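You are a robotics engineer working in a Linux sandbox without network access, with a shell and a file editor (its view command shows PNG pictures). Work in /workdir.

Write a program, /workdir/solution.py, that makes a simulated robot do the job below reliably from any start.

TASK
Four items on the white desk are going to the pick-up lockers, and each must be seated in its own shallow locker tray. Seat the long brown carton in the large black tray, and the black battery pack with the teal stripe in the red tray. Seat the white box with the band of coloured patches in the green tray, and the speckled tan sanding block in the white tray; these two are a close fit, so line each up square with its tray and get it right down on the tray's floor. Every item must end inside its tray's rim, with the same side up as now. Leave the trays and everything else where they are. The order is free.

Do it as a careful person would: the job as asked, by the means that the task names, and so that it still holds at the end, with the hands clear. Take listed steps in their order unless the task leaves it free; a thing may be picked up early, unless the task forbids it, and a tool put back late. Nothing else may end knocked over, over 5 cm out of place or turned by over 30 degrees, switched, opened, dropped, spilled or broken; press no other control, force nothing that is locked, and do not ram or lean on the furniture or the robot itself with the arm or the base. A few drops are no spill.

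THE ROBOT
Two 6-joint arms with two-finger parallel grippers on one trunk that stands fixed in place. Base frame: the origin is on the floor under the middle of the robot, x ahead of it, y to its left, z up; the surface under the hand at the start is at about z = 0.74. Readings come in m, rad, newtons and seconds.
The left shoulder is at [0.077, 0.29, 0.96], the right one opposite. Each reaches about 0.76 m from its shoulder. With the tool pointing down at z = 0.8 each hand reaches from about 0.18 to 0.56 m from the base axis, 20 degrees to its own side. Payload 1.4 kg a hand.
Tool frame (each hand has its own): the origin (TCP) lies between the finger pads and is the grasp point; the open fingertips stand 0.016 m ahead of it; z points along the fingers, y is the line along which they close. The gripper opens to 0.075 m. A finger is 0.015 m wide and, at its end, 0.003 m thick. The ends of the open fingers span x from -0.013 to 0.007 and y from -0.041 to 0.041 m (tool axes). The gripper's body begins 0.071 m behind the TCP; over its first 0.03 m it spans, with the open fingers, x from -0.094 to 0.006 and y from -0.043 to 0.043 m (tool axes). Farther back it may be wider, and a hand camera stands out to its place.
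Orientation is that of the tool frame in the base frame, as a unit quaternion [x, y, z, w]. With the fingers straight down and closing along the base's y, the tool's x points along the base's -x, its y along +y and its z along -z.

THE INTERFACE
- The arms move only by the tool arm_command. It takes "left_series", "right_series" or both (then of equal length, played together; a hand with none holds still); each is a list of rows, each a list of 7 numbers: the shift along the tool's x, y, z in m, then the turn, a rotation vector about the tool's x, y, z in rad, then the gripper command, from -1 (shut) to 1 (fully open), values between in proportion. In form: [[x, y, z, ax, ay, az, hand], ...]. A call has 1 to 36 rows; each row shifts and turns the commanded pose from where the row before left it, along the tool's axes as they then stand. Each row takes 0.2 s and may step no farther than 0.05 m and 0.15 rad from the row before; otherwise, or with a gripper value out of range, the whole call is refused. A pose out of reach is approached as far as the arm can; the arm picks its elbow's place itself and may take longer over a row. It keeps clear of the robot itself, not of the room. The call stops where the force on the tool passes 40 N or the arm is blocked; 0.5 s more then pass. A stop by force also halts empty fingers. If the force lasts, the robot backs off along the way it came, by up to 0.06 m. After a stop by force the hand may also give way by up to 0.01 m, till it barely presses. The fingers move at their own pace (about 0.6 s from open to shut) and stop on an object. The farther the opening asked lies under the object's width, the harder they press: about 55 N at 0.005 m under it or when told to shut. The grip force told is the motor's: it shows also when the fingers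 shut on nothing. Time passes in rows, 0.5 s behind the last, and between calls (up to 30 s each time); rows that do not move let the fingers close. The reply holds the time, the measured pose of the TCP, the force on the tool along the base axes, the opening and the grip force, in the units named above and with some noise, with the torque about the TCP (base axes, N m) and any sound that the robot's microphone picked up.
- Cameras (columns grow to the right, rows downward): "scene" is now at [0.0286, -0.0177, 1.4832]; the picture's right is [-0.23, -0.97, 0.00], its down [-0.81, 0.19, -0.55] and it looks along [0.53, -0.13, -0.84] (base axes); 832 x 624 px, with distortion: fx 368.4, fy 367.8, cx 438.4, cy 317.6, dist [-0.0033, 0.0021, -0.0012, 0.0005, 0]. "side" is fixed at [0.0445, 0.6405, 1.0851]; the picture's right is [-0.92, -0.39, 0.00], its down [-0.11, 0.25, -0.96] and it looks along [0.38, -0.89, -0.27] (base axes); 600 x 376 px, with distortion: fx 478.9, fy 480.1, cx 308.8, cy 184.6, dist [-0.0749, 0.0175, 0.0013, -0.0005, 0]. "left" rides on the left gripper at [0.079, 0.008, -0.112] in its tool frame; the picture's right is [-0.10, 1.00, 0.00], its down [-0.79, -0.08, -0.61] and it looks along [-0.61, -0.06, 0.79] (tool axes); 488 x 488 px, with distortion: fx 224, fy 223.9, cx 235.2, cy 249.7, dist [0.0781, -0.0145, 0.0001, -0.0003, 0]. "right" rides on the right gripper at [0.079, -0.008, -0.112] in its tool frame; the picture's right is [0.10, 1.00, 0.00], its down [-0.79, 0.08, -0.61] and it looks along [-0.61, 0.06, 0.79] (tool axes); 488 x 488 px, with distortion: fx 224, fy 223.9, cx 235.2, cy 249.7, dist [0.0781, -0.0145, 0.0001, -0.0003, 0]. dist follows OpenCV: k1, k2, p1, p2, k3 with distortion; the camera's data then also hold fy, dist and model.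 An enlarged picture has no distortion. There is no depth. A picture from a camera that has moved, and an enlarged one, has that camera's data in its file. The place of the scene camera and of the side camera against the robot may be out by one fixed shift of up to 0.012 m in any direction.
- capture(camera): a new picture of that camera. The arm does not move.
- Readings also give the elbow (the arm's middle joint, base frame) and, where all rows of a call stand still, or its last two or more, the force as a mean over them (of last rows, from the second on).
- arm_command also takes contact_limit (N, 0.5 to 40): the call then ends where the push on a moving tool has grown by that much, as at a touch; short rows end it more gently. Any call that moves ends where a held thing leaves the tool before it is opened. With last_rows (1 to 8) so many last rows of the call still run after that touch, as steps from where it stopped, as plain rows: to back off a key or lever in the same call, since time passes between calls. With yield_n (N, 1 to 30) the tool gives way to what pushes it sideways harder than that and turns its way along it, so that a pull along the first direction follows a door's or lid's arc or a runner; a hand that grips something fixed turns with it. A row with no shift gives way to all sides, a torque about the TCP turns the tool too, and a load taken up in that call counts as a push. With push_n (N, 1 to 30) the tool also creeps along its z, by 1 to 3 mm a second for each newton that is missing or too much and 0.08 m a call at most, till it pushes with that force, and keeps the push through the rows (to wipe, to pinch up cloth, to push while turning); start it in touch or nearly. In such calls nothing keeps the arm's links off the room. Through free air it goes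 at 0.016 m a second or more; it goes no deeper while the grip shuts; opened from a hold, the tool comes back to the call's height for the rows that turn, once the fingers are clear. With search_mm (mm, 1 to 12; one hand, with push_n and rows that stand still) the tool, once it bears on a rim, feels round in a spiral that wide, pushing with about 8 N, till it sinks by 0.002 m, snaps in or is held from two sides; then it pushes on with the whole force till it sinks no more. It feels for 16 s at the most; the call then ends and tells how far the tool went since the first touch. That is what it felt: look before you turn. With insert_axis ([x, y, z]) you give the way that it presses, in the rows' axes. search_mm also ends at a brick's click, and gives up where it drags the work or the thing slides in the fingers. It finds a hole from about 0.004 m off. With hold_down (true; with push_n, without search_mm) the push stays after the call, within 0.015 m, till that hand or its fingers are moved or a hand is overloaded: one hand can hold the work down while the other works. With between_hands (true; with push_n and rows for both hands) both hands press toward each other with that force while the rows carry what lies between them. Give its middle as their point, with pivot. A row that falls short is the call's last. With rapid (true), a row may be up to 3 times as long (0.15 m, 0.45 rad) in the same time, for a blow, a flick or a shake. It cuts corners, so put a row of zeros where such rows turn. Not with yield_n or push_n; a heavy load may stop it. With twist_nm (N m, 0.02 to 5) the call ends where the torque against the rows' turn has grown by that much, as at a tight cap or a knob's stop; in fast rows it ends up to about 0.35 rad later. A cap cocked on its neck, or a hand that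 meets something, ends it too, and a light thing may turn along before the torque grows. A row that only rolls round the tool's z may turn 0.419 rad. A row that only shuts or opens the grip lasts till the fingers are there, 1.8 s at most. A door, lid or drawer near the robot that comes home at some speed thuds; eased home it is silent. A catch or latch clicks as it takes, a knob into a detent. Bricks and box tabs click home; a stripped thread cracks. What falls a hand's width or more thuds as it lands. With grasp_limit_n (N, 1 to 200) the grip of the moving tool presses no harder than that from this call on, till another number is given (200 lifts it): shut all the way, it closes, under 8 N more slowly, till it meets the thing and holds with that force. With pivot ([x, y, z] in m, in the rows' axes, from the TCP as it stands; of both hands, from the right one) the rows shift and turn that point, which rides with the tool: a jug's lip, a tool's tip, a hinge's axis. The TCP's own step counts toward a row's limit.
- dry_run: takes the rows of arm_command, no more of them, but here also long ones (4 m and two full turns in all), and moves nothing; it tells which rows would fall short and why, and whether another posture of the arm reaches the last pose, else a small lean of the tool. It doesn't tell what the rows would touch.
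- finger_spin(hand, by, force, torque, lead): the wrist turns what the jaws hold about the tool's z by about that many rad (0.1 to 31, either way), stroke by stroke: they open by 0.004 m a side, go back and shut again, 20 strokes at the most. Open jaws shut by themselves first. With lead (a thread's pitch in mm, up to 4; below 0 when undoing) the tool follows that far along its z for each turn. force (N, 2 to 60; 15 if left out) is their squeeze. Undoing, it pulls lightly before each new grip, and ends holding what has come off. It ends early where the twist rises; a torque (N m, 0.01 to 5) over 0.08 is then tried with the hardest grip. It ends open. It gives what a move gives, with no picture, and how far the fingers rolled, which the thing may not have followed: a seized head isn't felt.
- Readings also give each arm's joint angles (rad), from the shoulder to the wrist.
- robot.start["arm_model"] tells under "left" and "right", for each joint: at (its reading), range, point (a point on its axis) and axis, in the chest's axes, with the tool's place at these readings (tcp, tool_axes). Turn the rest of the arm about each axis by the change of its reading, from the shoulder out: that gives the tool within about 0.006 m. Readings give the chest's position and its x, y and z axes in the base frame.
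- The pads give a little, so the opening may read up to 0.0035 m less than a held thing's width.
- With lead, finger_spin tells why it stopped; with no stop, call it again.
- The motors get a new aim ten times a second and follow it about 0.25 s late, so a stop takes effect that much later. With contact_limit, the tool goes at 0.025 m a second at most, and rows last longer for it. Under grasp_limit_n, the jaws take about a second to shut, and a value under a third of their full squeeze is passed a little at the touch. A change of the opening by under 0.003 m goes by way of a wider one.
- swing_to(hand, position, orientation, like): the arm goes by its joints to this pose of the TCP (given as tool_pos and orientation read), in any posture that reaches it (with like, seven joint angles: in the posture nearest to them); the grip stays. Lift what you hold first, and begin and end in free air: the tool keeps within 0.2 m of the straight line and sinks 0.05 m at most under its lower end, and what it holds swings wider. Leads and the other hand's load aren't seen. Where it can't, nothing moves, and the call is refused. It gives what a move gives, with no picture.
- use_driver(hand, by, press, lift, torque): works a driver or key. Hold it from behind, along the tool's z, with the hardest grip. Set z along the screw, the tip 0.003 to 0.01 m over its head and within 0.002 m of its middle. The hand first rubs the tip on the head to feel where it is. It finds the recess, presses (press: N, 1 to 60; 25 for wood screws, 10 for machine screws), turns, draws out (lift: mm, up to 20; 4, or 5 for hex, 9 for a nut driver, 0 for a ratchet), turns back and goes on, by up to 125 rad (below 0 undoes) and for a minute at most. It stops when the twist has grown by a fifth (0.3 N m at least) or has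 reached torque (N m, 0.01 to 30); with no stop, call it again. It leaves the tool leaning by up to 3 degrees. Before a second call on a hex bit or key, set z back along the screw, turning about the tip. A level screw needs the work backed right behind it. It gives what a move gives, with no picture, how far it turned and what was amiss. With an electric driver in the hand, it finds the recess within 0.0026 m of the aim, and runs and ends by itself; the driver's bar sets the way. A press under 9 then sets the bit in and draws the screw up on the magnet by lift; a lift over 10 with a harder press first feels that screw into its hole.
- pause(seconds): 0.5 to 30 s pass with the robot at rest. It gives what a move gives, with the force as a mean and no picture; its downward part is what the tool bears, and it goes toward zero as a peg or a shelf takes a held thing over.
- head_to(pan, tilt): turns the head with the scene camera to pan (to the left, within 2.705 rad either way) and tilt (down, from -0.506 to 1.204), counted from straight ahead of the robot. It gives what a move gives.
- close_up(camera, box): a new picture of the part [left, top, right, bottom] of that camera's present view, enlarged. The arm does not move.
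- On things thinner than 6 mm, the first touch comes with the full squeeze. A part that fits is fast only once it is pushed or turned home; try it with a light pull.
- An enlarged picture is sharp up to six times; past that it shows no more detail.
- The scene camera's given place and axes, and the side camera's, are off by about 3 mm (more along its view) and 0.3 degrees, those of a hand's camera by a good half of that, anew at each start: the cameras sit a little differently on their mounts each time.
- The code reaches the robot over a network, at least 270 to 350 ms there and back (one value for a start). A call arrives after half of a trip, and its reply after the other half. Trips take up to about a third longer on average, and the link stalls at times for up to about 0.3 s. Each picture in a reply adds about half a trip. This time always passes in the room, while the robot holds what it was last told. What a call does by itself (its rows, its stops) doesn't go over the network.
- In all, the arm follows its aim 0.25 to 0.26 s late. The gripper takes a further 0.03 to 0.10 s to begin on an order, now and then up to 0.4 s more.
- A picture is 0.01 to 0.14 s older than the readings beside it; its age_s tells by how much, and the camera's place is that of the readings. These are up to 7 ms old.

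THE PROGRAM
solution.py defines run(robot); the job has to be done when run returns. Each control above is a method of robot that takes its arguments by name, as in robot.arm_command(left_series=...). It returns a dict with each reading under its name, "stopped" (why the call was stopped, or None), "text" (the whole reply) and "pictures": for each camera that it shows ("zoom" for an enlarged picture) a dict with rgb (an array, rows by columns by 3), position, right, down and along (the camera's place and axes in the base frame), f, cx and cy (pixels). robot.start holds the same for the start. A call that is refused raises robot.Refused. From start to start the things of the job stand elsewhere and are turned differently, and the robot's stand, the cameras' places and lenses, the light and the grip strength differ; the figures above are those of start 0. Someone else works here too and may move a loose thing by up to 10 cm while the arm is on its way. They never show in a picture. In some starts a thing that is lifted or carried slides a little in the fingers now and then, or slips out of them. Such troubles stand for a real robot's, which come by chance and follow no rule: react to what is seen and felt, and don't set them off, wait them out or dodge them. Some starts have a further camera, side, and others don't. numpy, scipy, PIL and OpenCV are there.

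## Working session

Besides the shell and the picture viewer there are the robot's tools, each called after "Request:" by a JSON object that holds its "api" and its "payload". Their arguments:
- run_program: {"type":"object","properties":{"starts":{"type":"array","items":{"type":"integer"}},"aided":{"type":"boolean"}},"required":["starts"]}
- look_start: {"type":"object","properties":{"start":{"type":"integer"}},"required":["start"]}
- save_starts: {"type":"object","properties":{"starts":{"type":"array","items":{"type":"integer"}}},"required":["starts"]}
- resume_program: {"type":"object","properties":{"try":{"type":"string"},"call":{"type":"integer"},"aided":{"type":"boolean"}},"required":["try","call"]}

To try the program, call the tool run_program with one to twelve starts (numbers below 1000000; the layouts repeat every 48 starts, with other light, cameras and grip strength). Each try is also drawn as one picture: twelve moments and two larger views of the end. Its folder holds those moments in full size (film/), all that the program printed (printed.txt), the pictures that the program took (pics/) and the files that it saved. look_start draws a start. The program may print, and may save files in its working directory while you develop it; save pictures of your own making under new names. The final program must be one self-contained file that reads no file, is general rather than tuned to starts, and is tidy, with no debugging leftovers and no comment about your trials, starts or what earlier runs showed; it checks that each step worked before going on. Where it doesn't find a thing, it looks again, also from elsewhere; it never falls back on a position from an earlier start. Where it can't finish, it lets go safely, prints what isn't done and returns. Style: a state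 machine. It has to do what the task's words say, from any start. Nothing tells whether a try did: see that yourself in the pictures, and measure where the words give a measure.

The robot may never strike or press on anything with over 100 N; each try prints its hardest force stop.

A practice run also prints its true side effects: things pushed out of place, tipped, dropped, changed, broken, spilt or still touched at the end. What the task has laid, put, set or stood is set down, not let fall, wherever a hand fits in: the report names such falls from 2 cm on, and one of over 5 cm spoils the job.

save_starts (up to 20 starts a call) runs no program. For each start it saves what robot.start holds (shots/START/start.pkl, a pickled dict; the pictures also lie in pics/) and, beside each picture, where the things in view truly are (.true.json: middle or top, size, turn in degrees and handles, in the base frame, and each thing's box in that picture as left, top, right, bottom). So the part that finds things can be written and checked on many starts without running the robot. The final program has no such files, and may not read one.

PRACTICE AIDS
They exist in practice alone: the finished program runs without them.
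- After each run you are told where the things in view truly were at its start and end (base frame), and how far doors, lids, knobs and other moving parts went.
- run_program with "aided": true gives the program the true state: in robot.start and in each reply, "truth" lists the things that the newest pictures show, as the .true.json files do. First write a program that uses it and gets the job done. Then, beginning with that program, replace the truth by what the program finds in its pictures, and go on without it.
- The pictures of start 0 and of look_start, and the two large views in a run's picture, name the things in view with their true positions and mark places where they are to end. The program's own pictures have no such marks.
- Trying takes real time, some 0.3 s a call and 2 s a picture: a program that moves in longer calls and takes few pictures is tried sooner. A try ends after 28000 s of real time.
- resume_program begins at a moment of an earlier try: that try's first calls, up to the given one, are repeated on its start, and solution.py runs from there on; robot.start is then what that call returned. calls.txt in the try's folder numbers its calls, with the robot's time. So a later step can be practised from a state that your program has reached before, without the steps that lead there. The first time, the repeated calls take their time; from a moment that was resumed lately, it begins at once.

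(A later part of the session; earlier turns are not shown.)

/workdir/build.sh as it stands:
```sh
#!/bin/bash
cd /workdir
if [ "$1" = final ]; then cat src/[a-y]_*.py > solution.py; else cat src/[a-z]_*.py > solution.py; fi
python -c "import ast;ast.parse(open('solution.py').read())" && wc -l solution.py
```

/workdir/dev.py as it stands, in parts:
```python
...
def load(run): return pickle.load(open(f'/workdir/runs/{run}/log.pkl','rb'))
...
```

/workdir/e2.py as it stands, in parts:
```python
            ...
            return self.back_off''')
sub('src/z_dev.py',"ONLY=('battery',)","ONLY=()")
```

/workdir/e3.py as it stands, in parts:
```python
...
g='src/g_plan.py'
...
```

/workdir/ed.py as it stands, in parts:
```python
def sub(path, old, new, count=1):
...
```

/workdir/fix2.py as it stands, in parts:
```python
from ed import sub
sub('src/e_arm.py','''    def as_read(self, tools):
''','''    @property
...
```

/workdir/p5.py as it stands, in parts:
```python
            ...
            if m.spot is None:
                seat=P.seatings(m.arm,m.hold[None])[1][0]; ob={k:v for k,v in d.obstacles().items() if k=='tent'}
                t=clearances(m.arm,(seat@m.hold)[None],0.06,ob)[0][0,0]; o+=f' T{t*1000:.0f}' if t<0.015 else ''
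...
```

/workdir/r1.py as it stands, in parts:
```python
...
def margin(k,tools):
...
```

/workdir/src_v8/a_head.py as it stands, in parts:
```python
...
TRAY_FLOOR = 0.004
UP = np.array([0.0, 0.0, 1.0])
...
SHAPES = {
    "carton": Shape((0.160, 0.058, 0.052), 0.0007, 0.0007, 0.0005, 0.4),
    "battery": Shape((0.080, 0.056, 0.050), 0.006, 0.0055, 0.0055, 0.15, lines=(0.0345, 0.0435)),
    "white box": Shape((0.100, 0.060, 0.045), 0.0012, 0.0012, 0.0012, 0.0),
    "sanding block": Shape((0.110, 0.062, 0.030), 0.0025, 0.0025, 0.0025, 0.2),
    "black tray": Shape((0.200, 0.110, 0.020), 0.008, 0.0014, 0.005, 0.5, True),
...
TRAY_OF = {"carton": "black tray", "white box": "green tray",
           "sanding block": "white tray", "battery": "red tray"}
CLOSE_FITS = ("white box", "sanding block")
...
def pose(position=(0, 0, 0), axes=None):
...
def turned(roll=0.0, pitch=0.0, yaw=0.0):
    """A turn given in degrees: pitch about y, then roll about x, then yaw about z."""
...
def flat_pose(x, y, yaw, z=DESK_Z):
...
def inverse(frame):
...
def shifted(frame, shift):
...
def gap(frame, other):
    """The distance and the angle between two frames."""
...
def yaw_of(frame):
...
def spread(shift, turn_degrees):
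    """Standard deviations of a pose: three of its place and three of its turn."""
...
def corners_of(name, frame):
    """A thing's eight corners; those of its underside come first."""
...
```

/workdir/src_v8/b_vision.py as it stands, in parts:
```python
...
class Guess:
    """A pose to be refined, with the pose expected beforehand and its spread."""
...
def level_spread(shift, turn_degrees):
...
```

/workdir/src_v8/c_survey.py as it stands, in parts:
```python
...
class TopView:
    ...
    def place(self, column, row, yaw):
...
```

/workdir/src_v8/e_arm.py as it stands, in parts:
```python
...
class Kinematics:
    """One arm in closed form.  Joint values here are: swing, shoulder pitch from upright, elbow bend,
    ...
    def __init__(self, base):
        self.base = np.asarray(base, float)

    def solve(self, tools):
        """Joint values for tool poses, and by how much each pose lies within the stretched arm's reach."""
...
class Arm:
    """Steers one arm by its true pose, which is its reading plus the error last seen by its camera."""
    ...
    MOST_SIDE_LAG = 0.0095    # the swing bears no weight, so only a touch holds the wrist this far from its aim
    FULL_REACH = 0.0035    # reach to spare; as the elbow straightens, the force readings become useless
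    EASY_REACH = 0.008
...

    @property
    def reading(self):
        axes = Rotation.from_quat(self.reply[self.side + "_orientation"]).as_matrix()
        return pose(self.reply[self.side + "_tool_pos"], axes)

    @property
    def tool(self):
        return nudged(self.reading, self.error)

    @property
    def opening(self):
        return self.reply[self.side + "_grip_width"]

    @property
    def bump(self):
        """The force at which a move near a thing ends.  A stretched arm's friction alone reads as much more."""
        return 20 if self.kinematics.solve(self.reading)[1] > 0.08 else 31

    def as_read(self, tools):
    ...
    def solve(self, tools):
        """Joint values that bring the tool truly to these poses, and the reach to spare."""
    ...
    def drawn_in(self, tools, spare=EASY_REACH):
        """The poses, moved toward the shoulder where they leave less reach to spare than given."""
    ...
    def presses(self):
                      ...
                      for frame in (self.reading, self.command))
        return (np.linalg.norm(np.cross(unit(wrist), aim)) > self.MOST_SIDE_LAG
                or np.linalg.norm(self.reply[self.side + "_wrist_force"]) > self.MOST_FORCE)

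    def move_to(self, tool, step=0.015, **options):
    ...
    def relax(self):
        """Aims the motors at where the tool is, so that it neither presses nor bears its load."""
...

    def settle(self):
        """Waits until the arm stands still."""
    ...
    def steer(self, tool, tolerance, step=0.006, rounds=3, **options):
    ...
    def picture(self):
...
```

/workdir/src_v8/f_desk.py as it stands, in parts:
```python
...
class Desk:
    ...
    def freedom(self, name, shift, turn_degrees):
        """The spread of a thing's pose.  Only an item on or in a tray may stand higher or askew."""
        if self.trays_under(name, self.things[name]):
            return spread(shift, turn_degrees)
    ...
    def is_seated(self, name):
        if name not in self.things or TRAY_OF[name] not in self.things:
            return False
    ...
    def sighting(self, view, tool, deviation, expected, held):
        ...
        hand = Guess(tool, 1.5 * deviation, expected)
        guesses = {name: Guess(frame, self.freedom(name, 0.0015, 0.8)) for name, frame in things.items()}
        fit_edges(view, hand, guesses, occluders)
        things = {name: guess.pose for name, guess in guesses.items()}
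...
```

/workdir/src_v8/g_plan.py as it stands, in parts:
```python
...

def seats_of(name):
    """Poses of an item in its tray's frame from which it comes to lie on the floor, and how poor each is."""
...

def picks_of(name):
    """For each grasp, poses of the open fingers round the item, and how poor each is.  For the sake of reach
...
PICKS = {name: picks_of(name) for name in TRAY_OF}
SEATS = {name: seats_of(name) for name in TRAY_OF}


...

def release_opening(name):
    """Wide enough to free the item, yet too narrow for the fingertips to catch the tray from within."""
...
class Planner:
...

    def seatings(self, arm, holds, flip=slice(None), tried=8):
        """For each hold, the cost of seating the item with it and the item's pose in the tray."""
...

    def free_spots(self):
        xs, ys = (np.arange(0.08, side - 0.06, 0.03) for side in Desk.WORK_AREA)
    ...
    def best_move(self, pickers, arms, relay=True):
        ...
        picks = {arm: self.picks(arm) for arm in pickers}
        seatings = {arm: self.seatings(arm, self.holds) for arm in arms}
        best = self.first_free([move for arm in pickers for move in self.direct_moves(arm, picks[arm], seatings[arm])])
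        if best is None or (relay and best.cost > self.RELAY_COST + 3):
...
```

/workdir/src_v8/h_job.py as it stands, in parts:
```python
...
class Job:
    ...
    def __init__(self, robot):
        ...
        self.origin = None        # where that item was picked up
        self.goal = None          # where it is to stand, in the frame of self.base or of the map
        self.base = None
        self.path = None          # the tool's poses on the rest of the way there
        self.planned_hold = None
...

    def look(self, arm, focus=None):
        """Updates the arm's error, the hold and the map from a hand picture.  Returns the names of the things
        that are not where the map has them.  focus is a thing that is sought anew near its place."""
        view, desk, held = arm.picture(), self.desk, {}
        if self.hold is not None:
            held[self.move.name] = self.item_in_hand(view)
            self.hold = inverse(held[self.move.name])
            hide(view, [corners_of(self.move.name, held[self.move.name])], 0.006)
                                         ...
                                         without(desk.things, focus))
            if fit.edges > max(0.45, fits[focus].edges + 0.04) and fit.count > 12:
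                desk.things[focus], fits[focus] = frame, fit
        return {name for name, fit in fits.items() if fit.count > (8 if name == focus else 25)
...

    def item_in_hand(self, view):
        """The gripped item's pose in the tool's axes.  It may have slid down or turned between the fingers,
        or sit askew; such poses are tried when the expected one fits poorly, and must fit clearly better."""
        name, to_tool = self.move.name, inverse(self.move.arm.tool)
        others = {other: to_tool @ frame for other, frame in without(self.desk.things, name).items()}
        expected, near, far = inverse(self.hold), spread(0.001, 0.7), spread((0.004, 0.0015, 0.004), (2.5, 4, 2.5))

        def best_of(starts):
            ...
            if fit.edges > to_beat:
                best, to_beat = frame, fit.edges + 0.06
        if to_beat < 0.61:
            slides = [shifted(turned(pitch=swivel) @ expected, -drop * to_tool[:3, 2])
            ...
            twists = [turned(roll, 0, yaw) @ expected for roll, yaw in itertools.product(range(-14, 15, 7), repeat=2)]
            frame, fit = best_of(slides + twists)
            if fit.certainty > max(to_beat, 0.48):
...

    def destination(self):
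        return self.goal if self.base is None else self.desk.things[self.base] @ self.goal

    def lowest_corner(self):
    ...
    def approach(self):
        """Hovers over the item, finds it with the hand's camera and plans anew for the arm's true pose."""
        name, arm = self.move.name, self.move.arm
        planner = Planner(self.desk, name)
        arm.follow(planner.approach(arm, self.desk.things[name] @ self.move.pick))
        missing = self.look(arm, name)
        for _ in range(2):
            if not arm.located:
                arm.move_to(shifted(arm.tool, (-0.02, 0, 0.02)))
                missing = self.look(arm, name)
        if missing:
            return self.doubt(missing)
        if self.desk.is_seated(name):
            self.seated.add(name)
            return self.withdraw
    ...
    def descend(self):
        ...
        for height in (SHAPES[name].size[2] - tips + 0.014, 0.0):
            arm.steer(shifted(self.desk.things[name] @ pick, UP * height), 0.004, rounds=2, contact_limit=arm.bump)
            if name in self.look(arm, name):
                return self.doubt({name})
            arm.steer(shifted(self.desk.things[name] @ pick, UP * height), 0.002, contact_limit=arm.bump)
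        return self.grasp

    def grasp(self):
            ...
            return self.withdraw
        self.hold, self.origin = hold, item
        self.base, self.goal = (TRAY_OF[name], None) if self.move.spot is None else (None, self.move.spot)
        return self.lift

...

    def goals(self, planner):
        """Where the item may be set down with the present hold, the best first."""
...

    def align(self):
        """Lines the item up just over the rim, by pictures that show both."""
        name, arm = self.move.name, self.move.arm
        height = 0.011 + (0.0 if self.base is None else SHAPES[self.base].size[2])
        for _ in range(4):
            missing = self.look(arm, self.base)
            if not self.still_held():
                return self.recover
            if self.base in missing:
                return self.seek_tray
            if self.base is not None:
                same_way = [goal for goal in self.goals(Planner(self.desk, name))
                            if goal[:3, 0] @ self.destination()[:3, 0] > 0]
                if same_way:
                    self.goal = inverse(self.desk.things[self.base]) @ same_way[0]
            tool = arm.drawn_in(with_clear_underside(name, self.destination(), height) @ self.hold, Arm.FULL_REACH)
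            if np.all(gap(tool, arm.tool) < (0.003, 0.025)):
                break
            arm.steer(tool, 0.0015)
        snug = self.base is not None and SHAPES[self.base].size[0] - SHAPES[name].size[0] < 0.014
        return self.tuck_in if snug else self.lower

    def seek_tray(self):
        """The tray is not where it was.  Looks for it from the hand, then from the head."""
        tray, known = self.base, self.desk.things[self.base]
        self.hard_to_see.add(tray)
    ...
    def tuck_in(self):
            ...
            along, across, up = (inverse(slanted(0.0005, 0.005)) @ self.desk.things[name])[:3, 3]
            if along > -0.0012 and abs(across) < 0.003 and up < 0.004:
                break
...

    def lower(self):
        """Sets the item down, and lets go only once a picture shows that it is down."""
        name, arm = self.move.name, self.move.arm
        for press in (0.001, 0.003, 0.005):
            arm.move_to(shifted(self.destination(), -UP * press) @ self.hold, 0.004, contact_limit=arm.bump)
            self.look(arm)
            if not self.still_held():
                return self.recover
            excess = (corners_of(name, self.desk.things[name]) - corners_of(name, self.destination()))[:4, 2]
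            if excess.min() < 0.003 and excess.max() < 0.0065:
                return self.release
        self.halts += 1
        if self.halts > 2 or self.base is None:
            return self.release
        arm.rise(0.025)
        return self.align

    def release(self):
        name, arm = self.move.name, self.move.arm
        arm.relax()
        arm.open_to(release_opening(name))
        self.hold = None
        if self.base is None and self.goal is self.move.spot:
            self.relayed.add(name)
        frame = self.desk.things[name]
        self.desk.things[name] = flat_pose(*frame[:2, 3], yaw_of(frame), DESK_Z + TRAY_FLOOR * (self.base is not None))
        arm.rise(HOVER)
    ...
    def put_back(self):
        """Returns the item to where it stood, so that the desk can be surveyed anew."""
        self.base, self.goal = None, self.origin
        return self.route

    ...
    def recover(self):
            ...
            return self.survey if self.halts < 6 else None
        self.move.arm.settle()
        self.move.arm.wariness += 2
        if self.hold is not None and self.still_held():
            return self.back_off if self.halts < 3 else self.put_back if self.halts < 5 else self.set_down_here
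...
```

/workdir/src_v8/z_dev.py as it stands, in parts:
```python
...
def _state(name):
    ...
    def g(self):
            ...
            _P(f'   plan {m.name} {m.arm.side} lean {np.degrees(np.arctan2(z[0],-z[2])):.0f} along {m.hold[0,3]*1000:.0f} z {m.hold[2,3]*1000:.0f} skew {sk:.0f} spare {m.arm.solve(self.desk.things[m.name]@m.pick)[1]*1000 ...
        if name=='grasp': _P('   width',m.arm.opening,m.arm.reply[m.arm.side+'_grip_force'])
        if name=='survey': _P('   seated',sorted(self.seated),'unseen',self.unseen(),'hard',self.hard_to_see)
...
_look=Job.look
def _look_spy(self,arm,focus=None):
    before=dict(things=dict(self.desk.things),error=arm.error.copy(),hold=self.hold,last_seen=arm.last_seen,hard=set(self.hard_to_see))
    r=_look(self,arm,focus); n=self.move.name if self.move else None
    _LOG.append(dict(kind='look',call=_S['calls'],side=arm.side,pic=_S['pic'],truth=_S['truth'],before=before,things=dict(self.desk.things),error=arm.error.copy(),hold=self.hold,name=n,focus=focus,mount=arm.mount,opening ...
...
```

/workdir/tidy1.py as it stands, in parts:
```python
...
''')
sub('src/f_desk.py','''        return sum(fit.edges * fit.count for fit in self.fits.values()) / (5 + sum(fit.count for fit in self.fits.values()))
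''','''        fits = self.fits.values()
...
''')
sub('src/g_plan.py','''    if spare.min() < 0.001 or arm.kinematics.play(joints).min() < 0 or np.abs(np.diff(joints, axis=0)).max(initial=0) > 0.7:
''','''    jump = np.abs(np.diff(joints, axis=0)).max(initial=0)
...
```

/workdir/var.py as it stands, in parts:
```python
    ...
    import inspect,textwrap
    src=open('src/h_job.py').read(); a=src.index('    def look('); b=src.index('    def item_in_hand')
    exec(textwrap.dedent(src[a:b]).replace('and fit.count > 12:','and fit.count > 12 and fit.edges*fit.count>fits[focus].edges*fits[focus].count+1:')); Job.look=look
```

```bash
cd /workdir && python - <<'E'
from ed import sub
J,G,F,A='src/h_job.py','src/g_plan.py','src/f_desk.py','src/e_arm.py'
# --- seeing
sub(J,'''    def look(self, arm, focus=None):
        """Updates the arm's error, the hold and the map from a hand picture.  Returns the names of the things
        that are not where the map has them.  focus is a thing that is sought anew near its place."""
''','''    def look(self, arm, focus=None, in_tray=False):
        """Updates the arm's error, the hold and the map from a hand picture.  Returns the names of the things
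        that are not where the map has them.  focus is a thing that is sought anew near its place.
        in_tray: the edges of a tray lie close round the gripped item and are easily taken for its own."""
''')
sub(J,"self.item_in_hand(view)\n","self.item_in_hand(view, 0.15 if in_tray else 0.06)\n")
sub(J,'''            if fit.edges > max(0.45, fits[focus].edges + 0.04) and fit.count > 12:
''','''            if (fit.edges > max(0.45, fits[focus].edges + 0.04) and fit.count > 12
                    and fit.edges * fit.count > fits[focus].edges * fits[focus].count + 1):
''')
sub(J,'''    def item_in_hand(self, view):
        """The gripped item's pose in the tool's axes.  It may have slid down or turned between the fingers,
        or sit askew; such poses are tried when the expected one fits poorly, and must fit clearly better."""
''','''    def item_in_hand(self, view, margin):
        """The gripped item's pose in the tool's axes.  It may have slid down or turned between the fingers,
        or, if they stand wider than it is, sit askew.  Such poses must fit better by the margin."""
''')
sub(J,'''        expected, near, far = inverse(self.hold), spread(0.001, 0.7), spread((0.004, 0.0015, 0.004), (2.5, 4, 2.5))
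''','''        expected, askew = inverse(self.hold), self.move.arm.opening > SHAPES[name].size[1] - 0.0005
        freedom = np.ones(6) if askew else np.array([1, 0.6, 1, 0.25, 1, 0.25])
        near, far = freedom * spread(0.001, 0.7), freedom * spread((0.004, 0.0015, 0.004), (2.5, 4, 2.5))
''')
sub(J,"fit.edges + 0.06\n        if to_beat < 0.61:","fit.edges + margin\n        if to_beat < 0.55 + margin:")
sub(J,"best_of(slides + twists)","best_of(slides + twists if askew else slides)")
sub(F,'''        guesses = {name: Guess(frame, self.freedom(name, 0.0015, 0.8)) for name, frame in things.items()}
''','''        guesses = {name: Guess(frame, level_spread(0.0015, 0.8) if self.is_seated(name)
                               else self.freedom(name, 0.0015, 0.8)) for name, frame in things.items()}
''')
sub(F,"if name not in self.things or TRAY_OF[name] not in self.things:","if name not in self.things or TRAY_OF.get(name) not in self.things:")
# --- planning
s=open(G).read(); a=s.index('def seats_of'); b=s.index('def picks_of')
s=s[:a]+'''def rests_of(name, rolls, pitches, yaws=(0,), alongs=(0,), acrosses=(0,)):
    """Poses of an item on a floor from which it settles flat with hardly a fall, and how poor each is.
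    Degrees and millimetres are given; every second pose is the one before, end for end."""
    poses, costs = [], []
    for roll, pitch, yaw, along, across in itertools.product(rolls, pitches, yaws, alongs, acrosses):
        local = shifted(turned(roll, pitch, yaw), (along / 1000, across / 1000, 0))
        local = shifted(local, -UP * corners_of(name, local)[:, 2].min())
        if local[2, 3] < 0.018:
            poses += [local, local @ END_FOR_END]
            costs += 2 * [(roll / 6) ** 2 + (pitch / 5) ** 2 + (yaw / 4) ** 2 + (along / 8) ** 2 + (across / 8) ** 2]
    return np.array(poses), np.array(costs)


def seats_of(name, pitches, acrosses):
    """Those rests, in the frame of the item's tray, that lie well inside the rim."""
    if name in CLOSE_FITS:
        poses, costs = rests_of(name, range(-14, 15, 7), (-8, 0, 8))
    else:
        poses, costs = rests_of(name, range(-21, 22, 7), pitches, range(-8, 9, 4), (-9, 0, 9), acrosses)
    inside = (costs == 0) | (np.array([room_in_tray(name, local) for local in poses]) > 0.0034)
    return pose(UP * TRAY_FLOOR) @ poses[inside], costs[inside]


'''+s[b:]
open(G,'w').write(s)
sub(G,'''SEATS = {name: seats_of(name) for name in TRAY_OF}
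''','''SEATS = {name: seats_of(name, (-8, 0, 8), [0]) for name in TRAY_OF}
# A wider choice, in the tray and on the desk, is kept back for an item that sits in the hand otherwise than planned.
ALL_SEATS = {name: seats_of(name, range(-24, 25, 8), (-12, -5, 0, 5, 12)) for name in TRAY_OF}
RESTS = {name: rests_of(name, range(-21, 22, 7), range(-24, 25, 4)) for name in TRAY_OF}
''')
s=open(G).read(); a=s.index('    def seatings'); b=s.index('    def free_spots')
s=s[:a]+'''    def placings(self, arm, holds, site, rests, costs, tried=8):
        """For each hold, the cost of setting the item down in one of the rests at a site, and its pose there."""
        items, obstacles = site @ rests, self.desk.obstacles(self.name, *self.desk.trays_under(self.name, site))
        costs, chosen = best_options(arm, items @ holds[:, None], costs, release_opening(self.name), obstacles,
                                     tried=tried)
        return costs, items[chosen]

'''+s[b:]
open(G,'w').write(s)
sub(G,'''        seatings = {arm: self.seatings(arm, self.holds) for arm in arms}
''','''        tray = self.desk.things[TRAY_OF[self.name]]
        seatings = {arm: self.placings(arm, self.holds, tray, *SEATS[self.name]) for arm in arms}
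''')
# --- the job
sub(J,'''        self.goal = None          # where it is to stand, in the frame of self.base or of the map
        self.base = None
''','''        self.spot = None          # where on the desk it is to be set down, or None for its tray
        self.goal = None          # the pose that it is to have there, in the frame of the spot or the tray
''')
sub(J,'''    def destination(self):
        return self.goal if self.base is None else self.desk.things[self.base] @ self.goal
''','''    @property
    def tray(self):
        """The name of the tray that the gripped item is bound for, or None."""
        return TRAY_OF[self.move.name] if self.spot is None else None

    def site(self):
        return self.desk.things[self.tray] if self.tray else self.spot

    def destination(self):
        return self.site() @ self.goal

    def goals(self):
        """The poses in which the item can be set down with the present hold: the best for each way round."""
        planner, (rests, costs) = Planner(self.desk, self.move.name), (ALL_SEATS if self.tray else RESTS)[self.move.name]
        options = [planner.placings(self.move.arm, self.hold[None], self.site(), rests[flip::2], costs[flip::2], 400)
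                   for flip in (0, 1)]
        return [items[0] for cost, items in sorted(options, key=lambda option: option[0][0]) if np.isfinite(cost[0])]
''')
s=open(J).read(); a=s.index('    def goals(self, planner)'); b=s.index('    def align'); open(J,'w').write(s[:a]+s[b:])
sub(J,'''        self.hold, self.origin = hold, item
        self.base, self.goal = (TRAY_OF[name], None) if self.move.spot is None else (None, self.move.spot)
''','''        self.hold, self.origin, self.spot = hold, item, self.move.spot
''')
sub(J,'''        name, arm = self.move.name, self.move.arm
        planner = Planner(self.desk, name)
        for goal in self.goals(planner):
            path = planner.carry(arm, self.hold, arm.tool @ inverse(self.hold), goal)
            if path:
                if self.base is not None:
                    self.goal = inverse(self.desk.things[self.base]) @ goal
                self.path, self.planned_hold = path[1:], self.hold
                arm.steer(path[0], 0.004, 0.01, 2)
                return self.carry
        return self.set_down_here if self.goal is self.origin else self.put_back
''','''        name, arm = self.move.name, self.move.arm
        for goal in self.goals():
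            path = Planner(self.desk, name).carry(arm, self.hold, arm.tool @ inverse(self.hold), goal)
            if path:
                self.goal, self.path, self.planned_hold = inverse(self.site()) @ goal, path[1:], self.hold
                arm.steer(path[0], 0.004, 0.01, 2)
                return self.carry
        return self.set_down_here if self.spot is self.origin else self.put_back
''')
s=open(J).read(); a=s.index('    def align'); b=s.index('    def seek_tray')
s=s[:a]+'''    def align(self):
        """Lines the item up just over the rim, by pictures that show both."""
        name, arm, tray = self.move.name, self.move.arm, self.tray
        height = 0.011 + (SHAPES[tray].size[2] if tray else 0.0)
        for _ in range(4):
            missing = self.look(arm, tray)
            if not self.still_held():
                return self.recover
            if tray in missing:
                return self.seek_tray
            same_way = [goal for goal in self.goals() if goal[:3, 0] @ self.destination()[:3, 0] > 0]
            if not same_way:
                return self.route
            self.goal = inverse(self.site()) @ same_way[0]
            tool = arm.drawn_in(with_clear_underside(name, self.destination(), height) @ self.hold, Arm.FULL_REACH)
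            if np.all(gap(tool, arm.tool) < (0.003, 0.025)):
                break
            arm.steer(tool, 0.0015)
        return self.tuck_in if tray and SHAPES[tray].size[0] - SHAPES[name].size[0] < 0.014 else self.lower

'''+s[b:]
open(J,'w').write(s)
sub(J,"tray, known = self.base, self.desk.things[self.base]","tray, known = self.tray, self.site()")
sub(J,'''        name, arm = self.move.name, self.move.arm
        play = (SHAPES[self.base].size[0]''','''        name, arm, site = self.move.name, self.move.arm, self.site()
        play = (SHAPES[self.tray].size[0]''')
sub(J,'''contact_limit=arm.bump)
        self.look(arm)
        for _ in range(3):
            arm.steer(slanted(0.0005, 0.005) @ self.hold, 0.001, rounds=2, contact_limit=arm.bump)
            self.look(arm)
''','''contact_limit=arm.bump)
        self.look(arm, in_tray=True)
        for _ in range(3):
            arm.steer(slanted(0.0005, 0.005) @ self.hold, 0.001, rounds=2, contact_limit=arm.bump)
            self.look(arm, in_tray=True)
''')
sub(J,"if along > -0.0012 and abs(across) < 0.003 and up < 0.004:","if (along > -0.0012 and abs(across) < 0.003 and up < 0.004) or gap(self.site(), site)[0] > 0.005:")
s=open(J).read(); a=s.index('    def lower'); b=s.index('    def release')
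s=s[:a]+'''    def lower(self):
        """Sets the item down, and lets go once a picture shows that it is down.  After the first
        press it only goes straight down, so that it doesn't drag a tray on whose rim it may lie."""
        name, arm = self.move.name, self.move.arm
        aim = shifted(self.destination(), -UP * 0.001)
        for enough in (0.003, 0.005, 0.0065):
            arm.move_to(aim @ self.hold, 0.004, contact_limit=arm.bump)
            self.look(arm, in_tray=True)
            if not self.still_held():
                return self.recover
            excess = (corners_of(name, self.desk.things[name]) - corners_of(name, self.destination()))[:4, 2]
            if excess.min() < enough and excess.max() < 0.0065:
                return self.release
            aim = pose(self.desk.things[name][:3, 3] - UP * min(0.007, excess.mean() + 0.003), aim[:3, :3])
        self.halts += 1
        if self.halts > 2 or not self.tray:
            return self.release
        arm.relax()
        return self.back_off

'''+s[b:]
open(J,'w').write(s)
sub(J,"if self.base is None and self.goal is self.move.spot:","if self.spot is not None and self.spot is not self.origin:")
sub(J,"DESK_Z + TRAY_FLOOR * (self.base is not None))","DESK_Z + TRAY_FLOOR * (self.spot is None))")
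sub(J,'''so that the desk can be surveyed anew."""
        self.base, self.goal = None, self.origin
''','''so that the desk can be surveyed and a warier plan made."""
        self.spot = self.origin
        self.move.arm.wariness += 2
''')
sub(J,'''        self.move.arm.settle()
        self.move.arm.wariness += 2
        if self.hold''','''        self.move.arm.unjam()
        self.move.arm.wariness += 2
        if self.hold''')
# --- the arm
sub(A,'''    FULL_REACH = 0.0035 ''','''    MOST_DOWN_LAG = 0.03     # and only a touch holds the tool this far above its aim
    FULL_REACH = 0.0035 ''')
sub(A,'''> self.MOST_SIDE_LAG
''','''> self.MOST_SIDE_LAG
                or self.reading[2, 3] - self.command[2, 3] > self.MOST_DOWN_LAG
''')
sub(A,'''    def settle(self):''','''    def unjam(self):
        """A joint that was forced past its range blocks all rows; a swing upward by the joints frees it."""
        self.settle()
        joints = self.kinematics.solve(self.reading)[0]
        if self.kinematics.play(joints) < -0.005:
            joints[1] -= 0.15
            goal = self.kinematics.tool(np.clip(joints, Kinematics.LOW + 0.1, Kinematics.HIGH - 0.1))
            self.reply = self.robot.swing_to(hand=self.side, position=goal[:3, 3].tolist(),
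                                             orientation=Rotation.from_matrix(goal[:3, :3]).as_quat().tolist(),
                                             like=self.reply[self.side + "_joint angles"])
            self.command, self.settled = goal, False
            self.settle()

    def settle(self):''')
Z='src/z_dev.py'
sub(Z,"def _look_spy(self,arm,focus=None):","def _look_spy(self,arm,focus=None,in_tray=False):")
sub(Z,"_look(self,arm,focus)","_look(self,arm,focus,in_tray)")
sub(Z,"self.base","self.tray",0)
sub(Z,"        if name=='grasp':","        if name=='align' and self.hold is not None: _P('   goal',self.goal[:3,3]*1000,Rotation.from_matrix(self.goal[:3,:3]).as_euler('yxz',degrees=True))\n        if name=='grasp':")
sub('p5.py',"P.seatings(m.arm,m.hold[None])","P.placings(m.arm,m.hold[None],d.things[TRAY_OF[n]],*ALL_SEATS[n],400)")
E
grep -n "self\.base\|seatings(" src/[f-h]*.py; awk 'length>120{print FILENAME":"FNR}' src/[a-y]*.py; export OMP_NUM_THREADS=1 OPENBLAS_NUM_THREADS=1; time python -c "
from dev import *
for T in(SEATS,ALL_SEATS,RESTS): print({k:len(v[1]) for k,v in T.items()})"
```

```text
src/h_job.py:140
{'carton': 510, 'white box': 30, 'sanding block': 2, 'battery': 582}
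{'carton': 2190, 'white box': 30, 'sanding block': 2, 'battery': 1338}
{'carton': 66, 'white box': 106, 'sanding block': 78, 'battery': 134}
real	0m1.676s
user	0m1.407s
sys	0m0.173s
```

```bash
cd /workdir && python - <<'E'
from ed import sub
J='src/h_job.py'
sub(J,'''        planner, (rests, costs) = Planner(self.desk, self.move.name), (ALL_SEATS if self.tray else RESTS)[self.move.name]
''','''        planner = Planner(self.desk, self.move.name)
        rests, costs = (ALL_SEATS if self.tray else RESTS)[self.move.name]
''')
E
cat > u3.py <<'E'
# goals and routes for every logged look with a held item: python u3.py run...
from dev import *
import sys
np.set_printoptions(precision=0,suppress=True)
class R: pass
r=R(); r.start=pickle.load(open(f'shots/13/start.pkl','rb'))
for run in sys.argv[1:]:
    L=load(run); last=None
    for i,e in enumerate(L):
        if e['kind']!='look' or e['hold'] is None: continue
        if i+1<len(L) and L[i+1]['kind']=='look' and L[i+1]['hold'] is not None and L[i-1].get('hold') is not None: continue
        n=e['name']; a=Arm(r,e['side']); a.error=e['error']
        J=Job.__new__(Job); J.desk=Desk(); J.desk.corner=e['corner']; J.desk.things=dict(e['things']); J.hold=e['hold']; J.move=Move(n,a,None,None,None,0)
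        o=f'{run} {i} {n}'
        f=e['things'][n]
        for spot in(None,flat_pose(*f[:2,3],yaw_of(f))):
            J.spot=spot; t=time.time(); G=J.goals(); o+=f' | {len(G)} {time.time()-t:.2f}s'
            if G: g=inverse(J.site())@G[0]; o+=f' {g[:3,3]*1000} {Rotation.from_matrix(g[:3,:3]).as_euler("yxz",degrees=True)} carry {Planner(J.desk,n).carry(a,J.hold,f,G[0]) is not None}'
        print(o)
E
export OMP_NUM_THREADS=1 OPENBLAS_NUM_THREADS=1; python u3.py 023_start119 023_start84 023_start67 | cut -c1-170
```

```text
023_start119 4 white box | 1 0.00s [-0.  0.  4.] [ 0.  0. -0.] carry True | 1 0.01s [0. 0. 0.] [ 0.  0. -0.] carry True
023_start119 11 white box | 1 0.00s [0. 0. 4.] [ 0.  0. -0.] carry True | 1 0.01s [0. 0. 0.] [ 0.  0. -0.] carry True
023_start119 17 sanding block | 1 0.00s [0. 0. 4.] [ 0.  0. -0.] carry True | 1 0.01s [0. 0. 0.] [ 0.  0. -0.] carry True
023_start119 29 sanding block | 1 0.00s [0. 0. 4.] [ 0.  0. -0.] carry True | 1 0.01s [0. 0. 0.] [ 0.  0. -0.] carry True
023_start119 37 carton | 1 0.04s [ 0. 12.  8.] [ 0. -7. -4.] carry True | 1 0.01s [0. 0. 0.] [ 0.  0. -0.] carry True
023_start119 40 carton | 1 0.04s [0. 5. 8.] [ 0. -7. -4.] carry True | 1 0.01s [0. 0. 0.] [ 0.  0. -0.] carry True
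023_start119 46 carton | 1 0.04s [-0. 12.  8.] [-0. -7. -4.] carry True | 1 0.01s [0. 0. 0.] [ 0.  0. -0.] carry True
023_start119 50 carton | 1 0.04s [ 0. 12.  8.] [ 0. -7. -4.] carry True | 1 0.01s [0. 0. 0.] [ 0.  0. -0.] carry True
023_start119 56 battery | 1 0.04s [ 0. -5.  4.] [ 0.  0. -0.] carry True | 1 0.01s [0. 0. 3.] [-4.  0. -0.] carry True
023_start119 63 battery | 1 0.03s [ 0. -5.  4.] [ 0.  0. -0.] carry True | 1 0.01s [0. 0. 3.] [ 4.  0. -0.] carry True
023_start119 69 carton | 1 0.03s [ 0. 12.  8.] [ 0. -7. -4.] carry True | 1 0.01s [0. 0. 0.] [ 0.  0. -0.] carry True
023_start119 72 carton | 1 0.03s [0. 5. 8.] [ 0. -7. -4.] carry True | 1 0.01s [0. 0. 0.] [ 0.  0. -0.] carry True
023_start119 78 carton | 1 0.03s [0. 5. 8.] [-0. -7. -0.] carry True | 1 0.01s [0. 0. 0.] [ 0.  0. -0.] carry True
023_start119 81 carton | 1 0.03s [0. 5. 8.] [-0. -7. -0.] carry True | 1 0.01s [0. 0. 0.] [ 0.  0. -0.] carry True
023_start119 87 carton | 1 0.04s [-0.  5.  8.] [-0. -7. -0.] carry True | 1 0.01s [0. 0. 0.] [ 0.  0. -0.] carry True
023_start119 90 carton | 1 0.03s [0. 5. 8.] [-0. -7. -0.] carry True | 1 0.01s [0. 0. 0.] [ 0.  0. -0.] carry True
023_start119 96 carton | 1 0.03s [-0. 12.  8.] [ 0. -7. -4.] carry True | 1 0.01s [0. 0. 0.] [ 0.  0. -0.] carry True
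023_start119 99 carton | 1 0.04s [-0.  5.  8.] [-0. -7. -0.] carry True | 1 0.01s [0. 0. 0.] [ 0.  0. -0.] carry True
023_start119 105 carton | 1 0.03s [0. 5. 8.] [-0. -7. -0.] carry True | 1 0.01s [0. 0. 0.] [ 0.  0. -0.] carry True
023_start119 108 carton | 1 0.04s [0. 5. 8.] [-0. -7. -0.] carry True | 1 0.01s [0. 0. 0.] [ 0.  0. -0.] carry True
023_start84 4 white box | 1 0.00s [-0.  0.  4.] [ 0.  0. -0.] carry True | 1 0.01s [0. 0. 0.] [ 0.  0. -0.] carry True
023_start84 12 white box | 1 0.00s [0. 0. 4.] [ 0.  0. -0.] carry True | 1 0.01s [0. 0. 0.] [ 0.  0. -0.] carry True
023_start84 18 white box | 1 0.00s [0. 0. 4.] [ 0.  0. -0.] carry True | 1 0.01s [0. 0. 0.] [ 0.  0. -0.] carry True
023_start84 24 sanding block | 1 0.00s [0. 0. 4.] [ 0.  0. -0.] carry True | 1 0.01s [0. 0. 0.] [ 0.  0. -0.] carry True
023_start84 33 sanding block | 1 0.00s [0. 0. 4.] [ 0.  0. -0.] carry True | 1 0.01s [0. 0. 0.] [ 0.  0. -0.] carry True
023_start84 39 carton | 1 0.03s [0. 5. 8.] [-0. -7.  0.] carry True | 1 0.01s [0. 0. 0.] [ 0.  0. -0.] carry True
023_start84 46 carton | 1 0.03s [0. 5. 8.] [-0. -7.  0.] carry True | 1 0.00s [0. 0. 9.] [-4. -7. -0.] carry True
023_start84 52 battery | 1 0.03s [ 9.  5. 19.] [  8. -21.  -0.] carry True | 1 0.01s [0. 0. 6.] [-4. -7. -0.] carry True
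023_start84 74 battery | 0 0.03s | 1 0.01s [ 0.  0. 15.] [  8. -21.  -0.] carry True
023_start84 79 battery | 0 0.00s | 1 0.01s [0. 0. 3.] [-0. -7. -0.] carry True
023_start84 101 battery | 0 0.00s | 1 0.01s [ 0.  0. 15.] [ 12. -14.  -0.] carry True
023_start84 106 battery | 0 0.00s | 1 0.01s [0. 0. 3.] [-0. -7. -0.] carry True
023_start84 111 battery | 0 0.00s | 1 0.01s [0. 0. 3.] [ 4.  0. -0.] carry True
023_start84 116 battery | 0 0.00s | 1 0.01s [0. 0. 0.] [ 0.  0. -0.] carry True
023_start84 124 battery | 0 0.00s | 1 0.01s [0. 0. 3.] [ 4.  0. -0.] carry True
023_start84 130 battery | 1 0.01s [-0.  5. 19.] [ -8. -21.   0.] carry True | 1 0.01s [0. 0. 0.] [ 0.  0. -0.] carry True
023_start84 138 battery | 1 0.01s [ 0.  5. 19.] [ -8. -21.   0.] carry True | 1 0.00s [ 0.  0. 15.] [ -8. -21.   0.] carry True
023_start67 4 white box | 1 0.00s [-0.  0.  4.] [ 0.  0. -0.] carry True | 1 0.01s [0. 0. 0.] [ 0.  0. -0.] carry True
023_start67 10 white box | 1 0.00s [-0. -0.  4.] [ 0.  0. -0.] carry True | 1 0.01s [0. 0. 0.] [ 0.  0. -0.] carry True
023_start67 16 sanding block | 1 0.00s [0. 0. 4.] [ 0.  0. -0.] carry True | 2 0.00s [0. 0. 7.] [  0. -14.   0.] carry True
023_start67 50 sanding block | 0 0.00s | 1 0.00s [0. 0. 8.] [-8.  0. -0.] carry False
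```

```bash
cd /workdir && ./build.sh
```

```text
1937 solution.py
```

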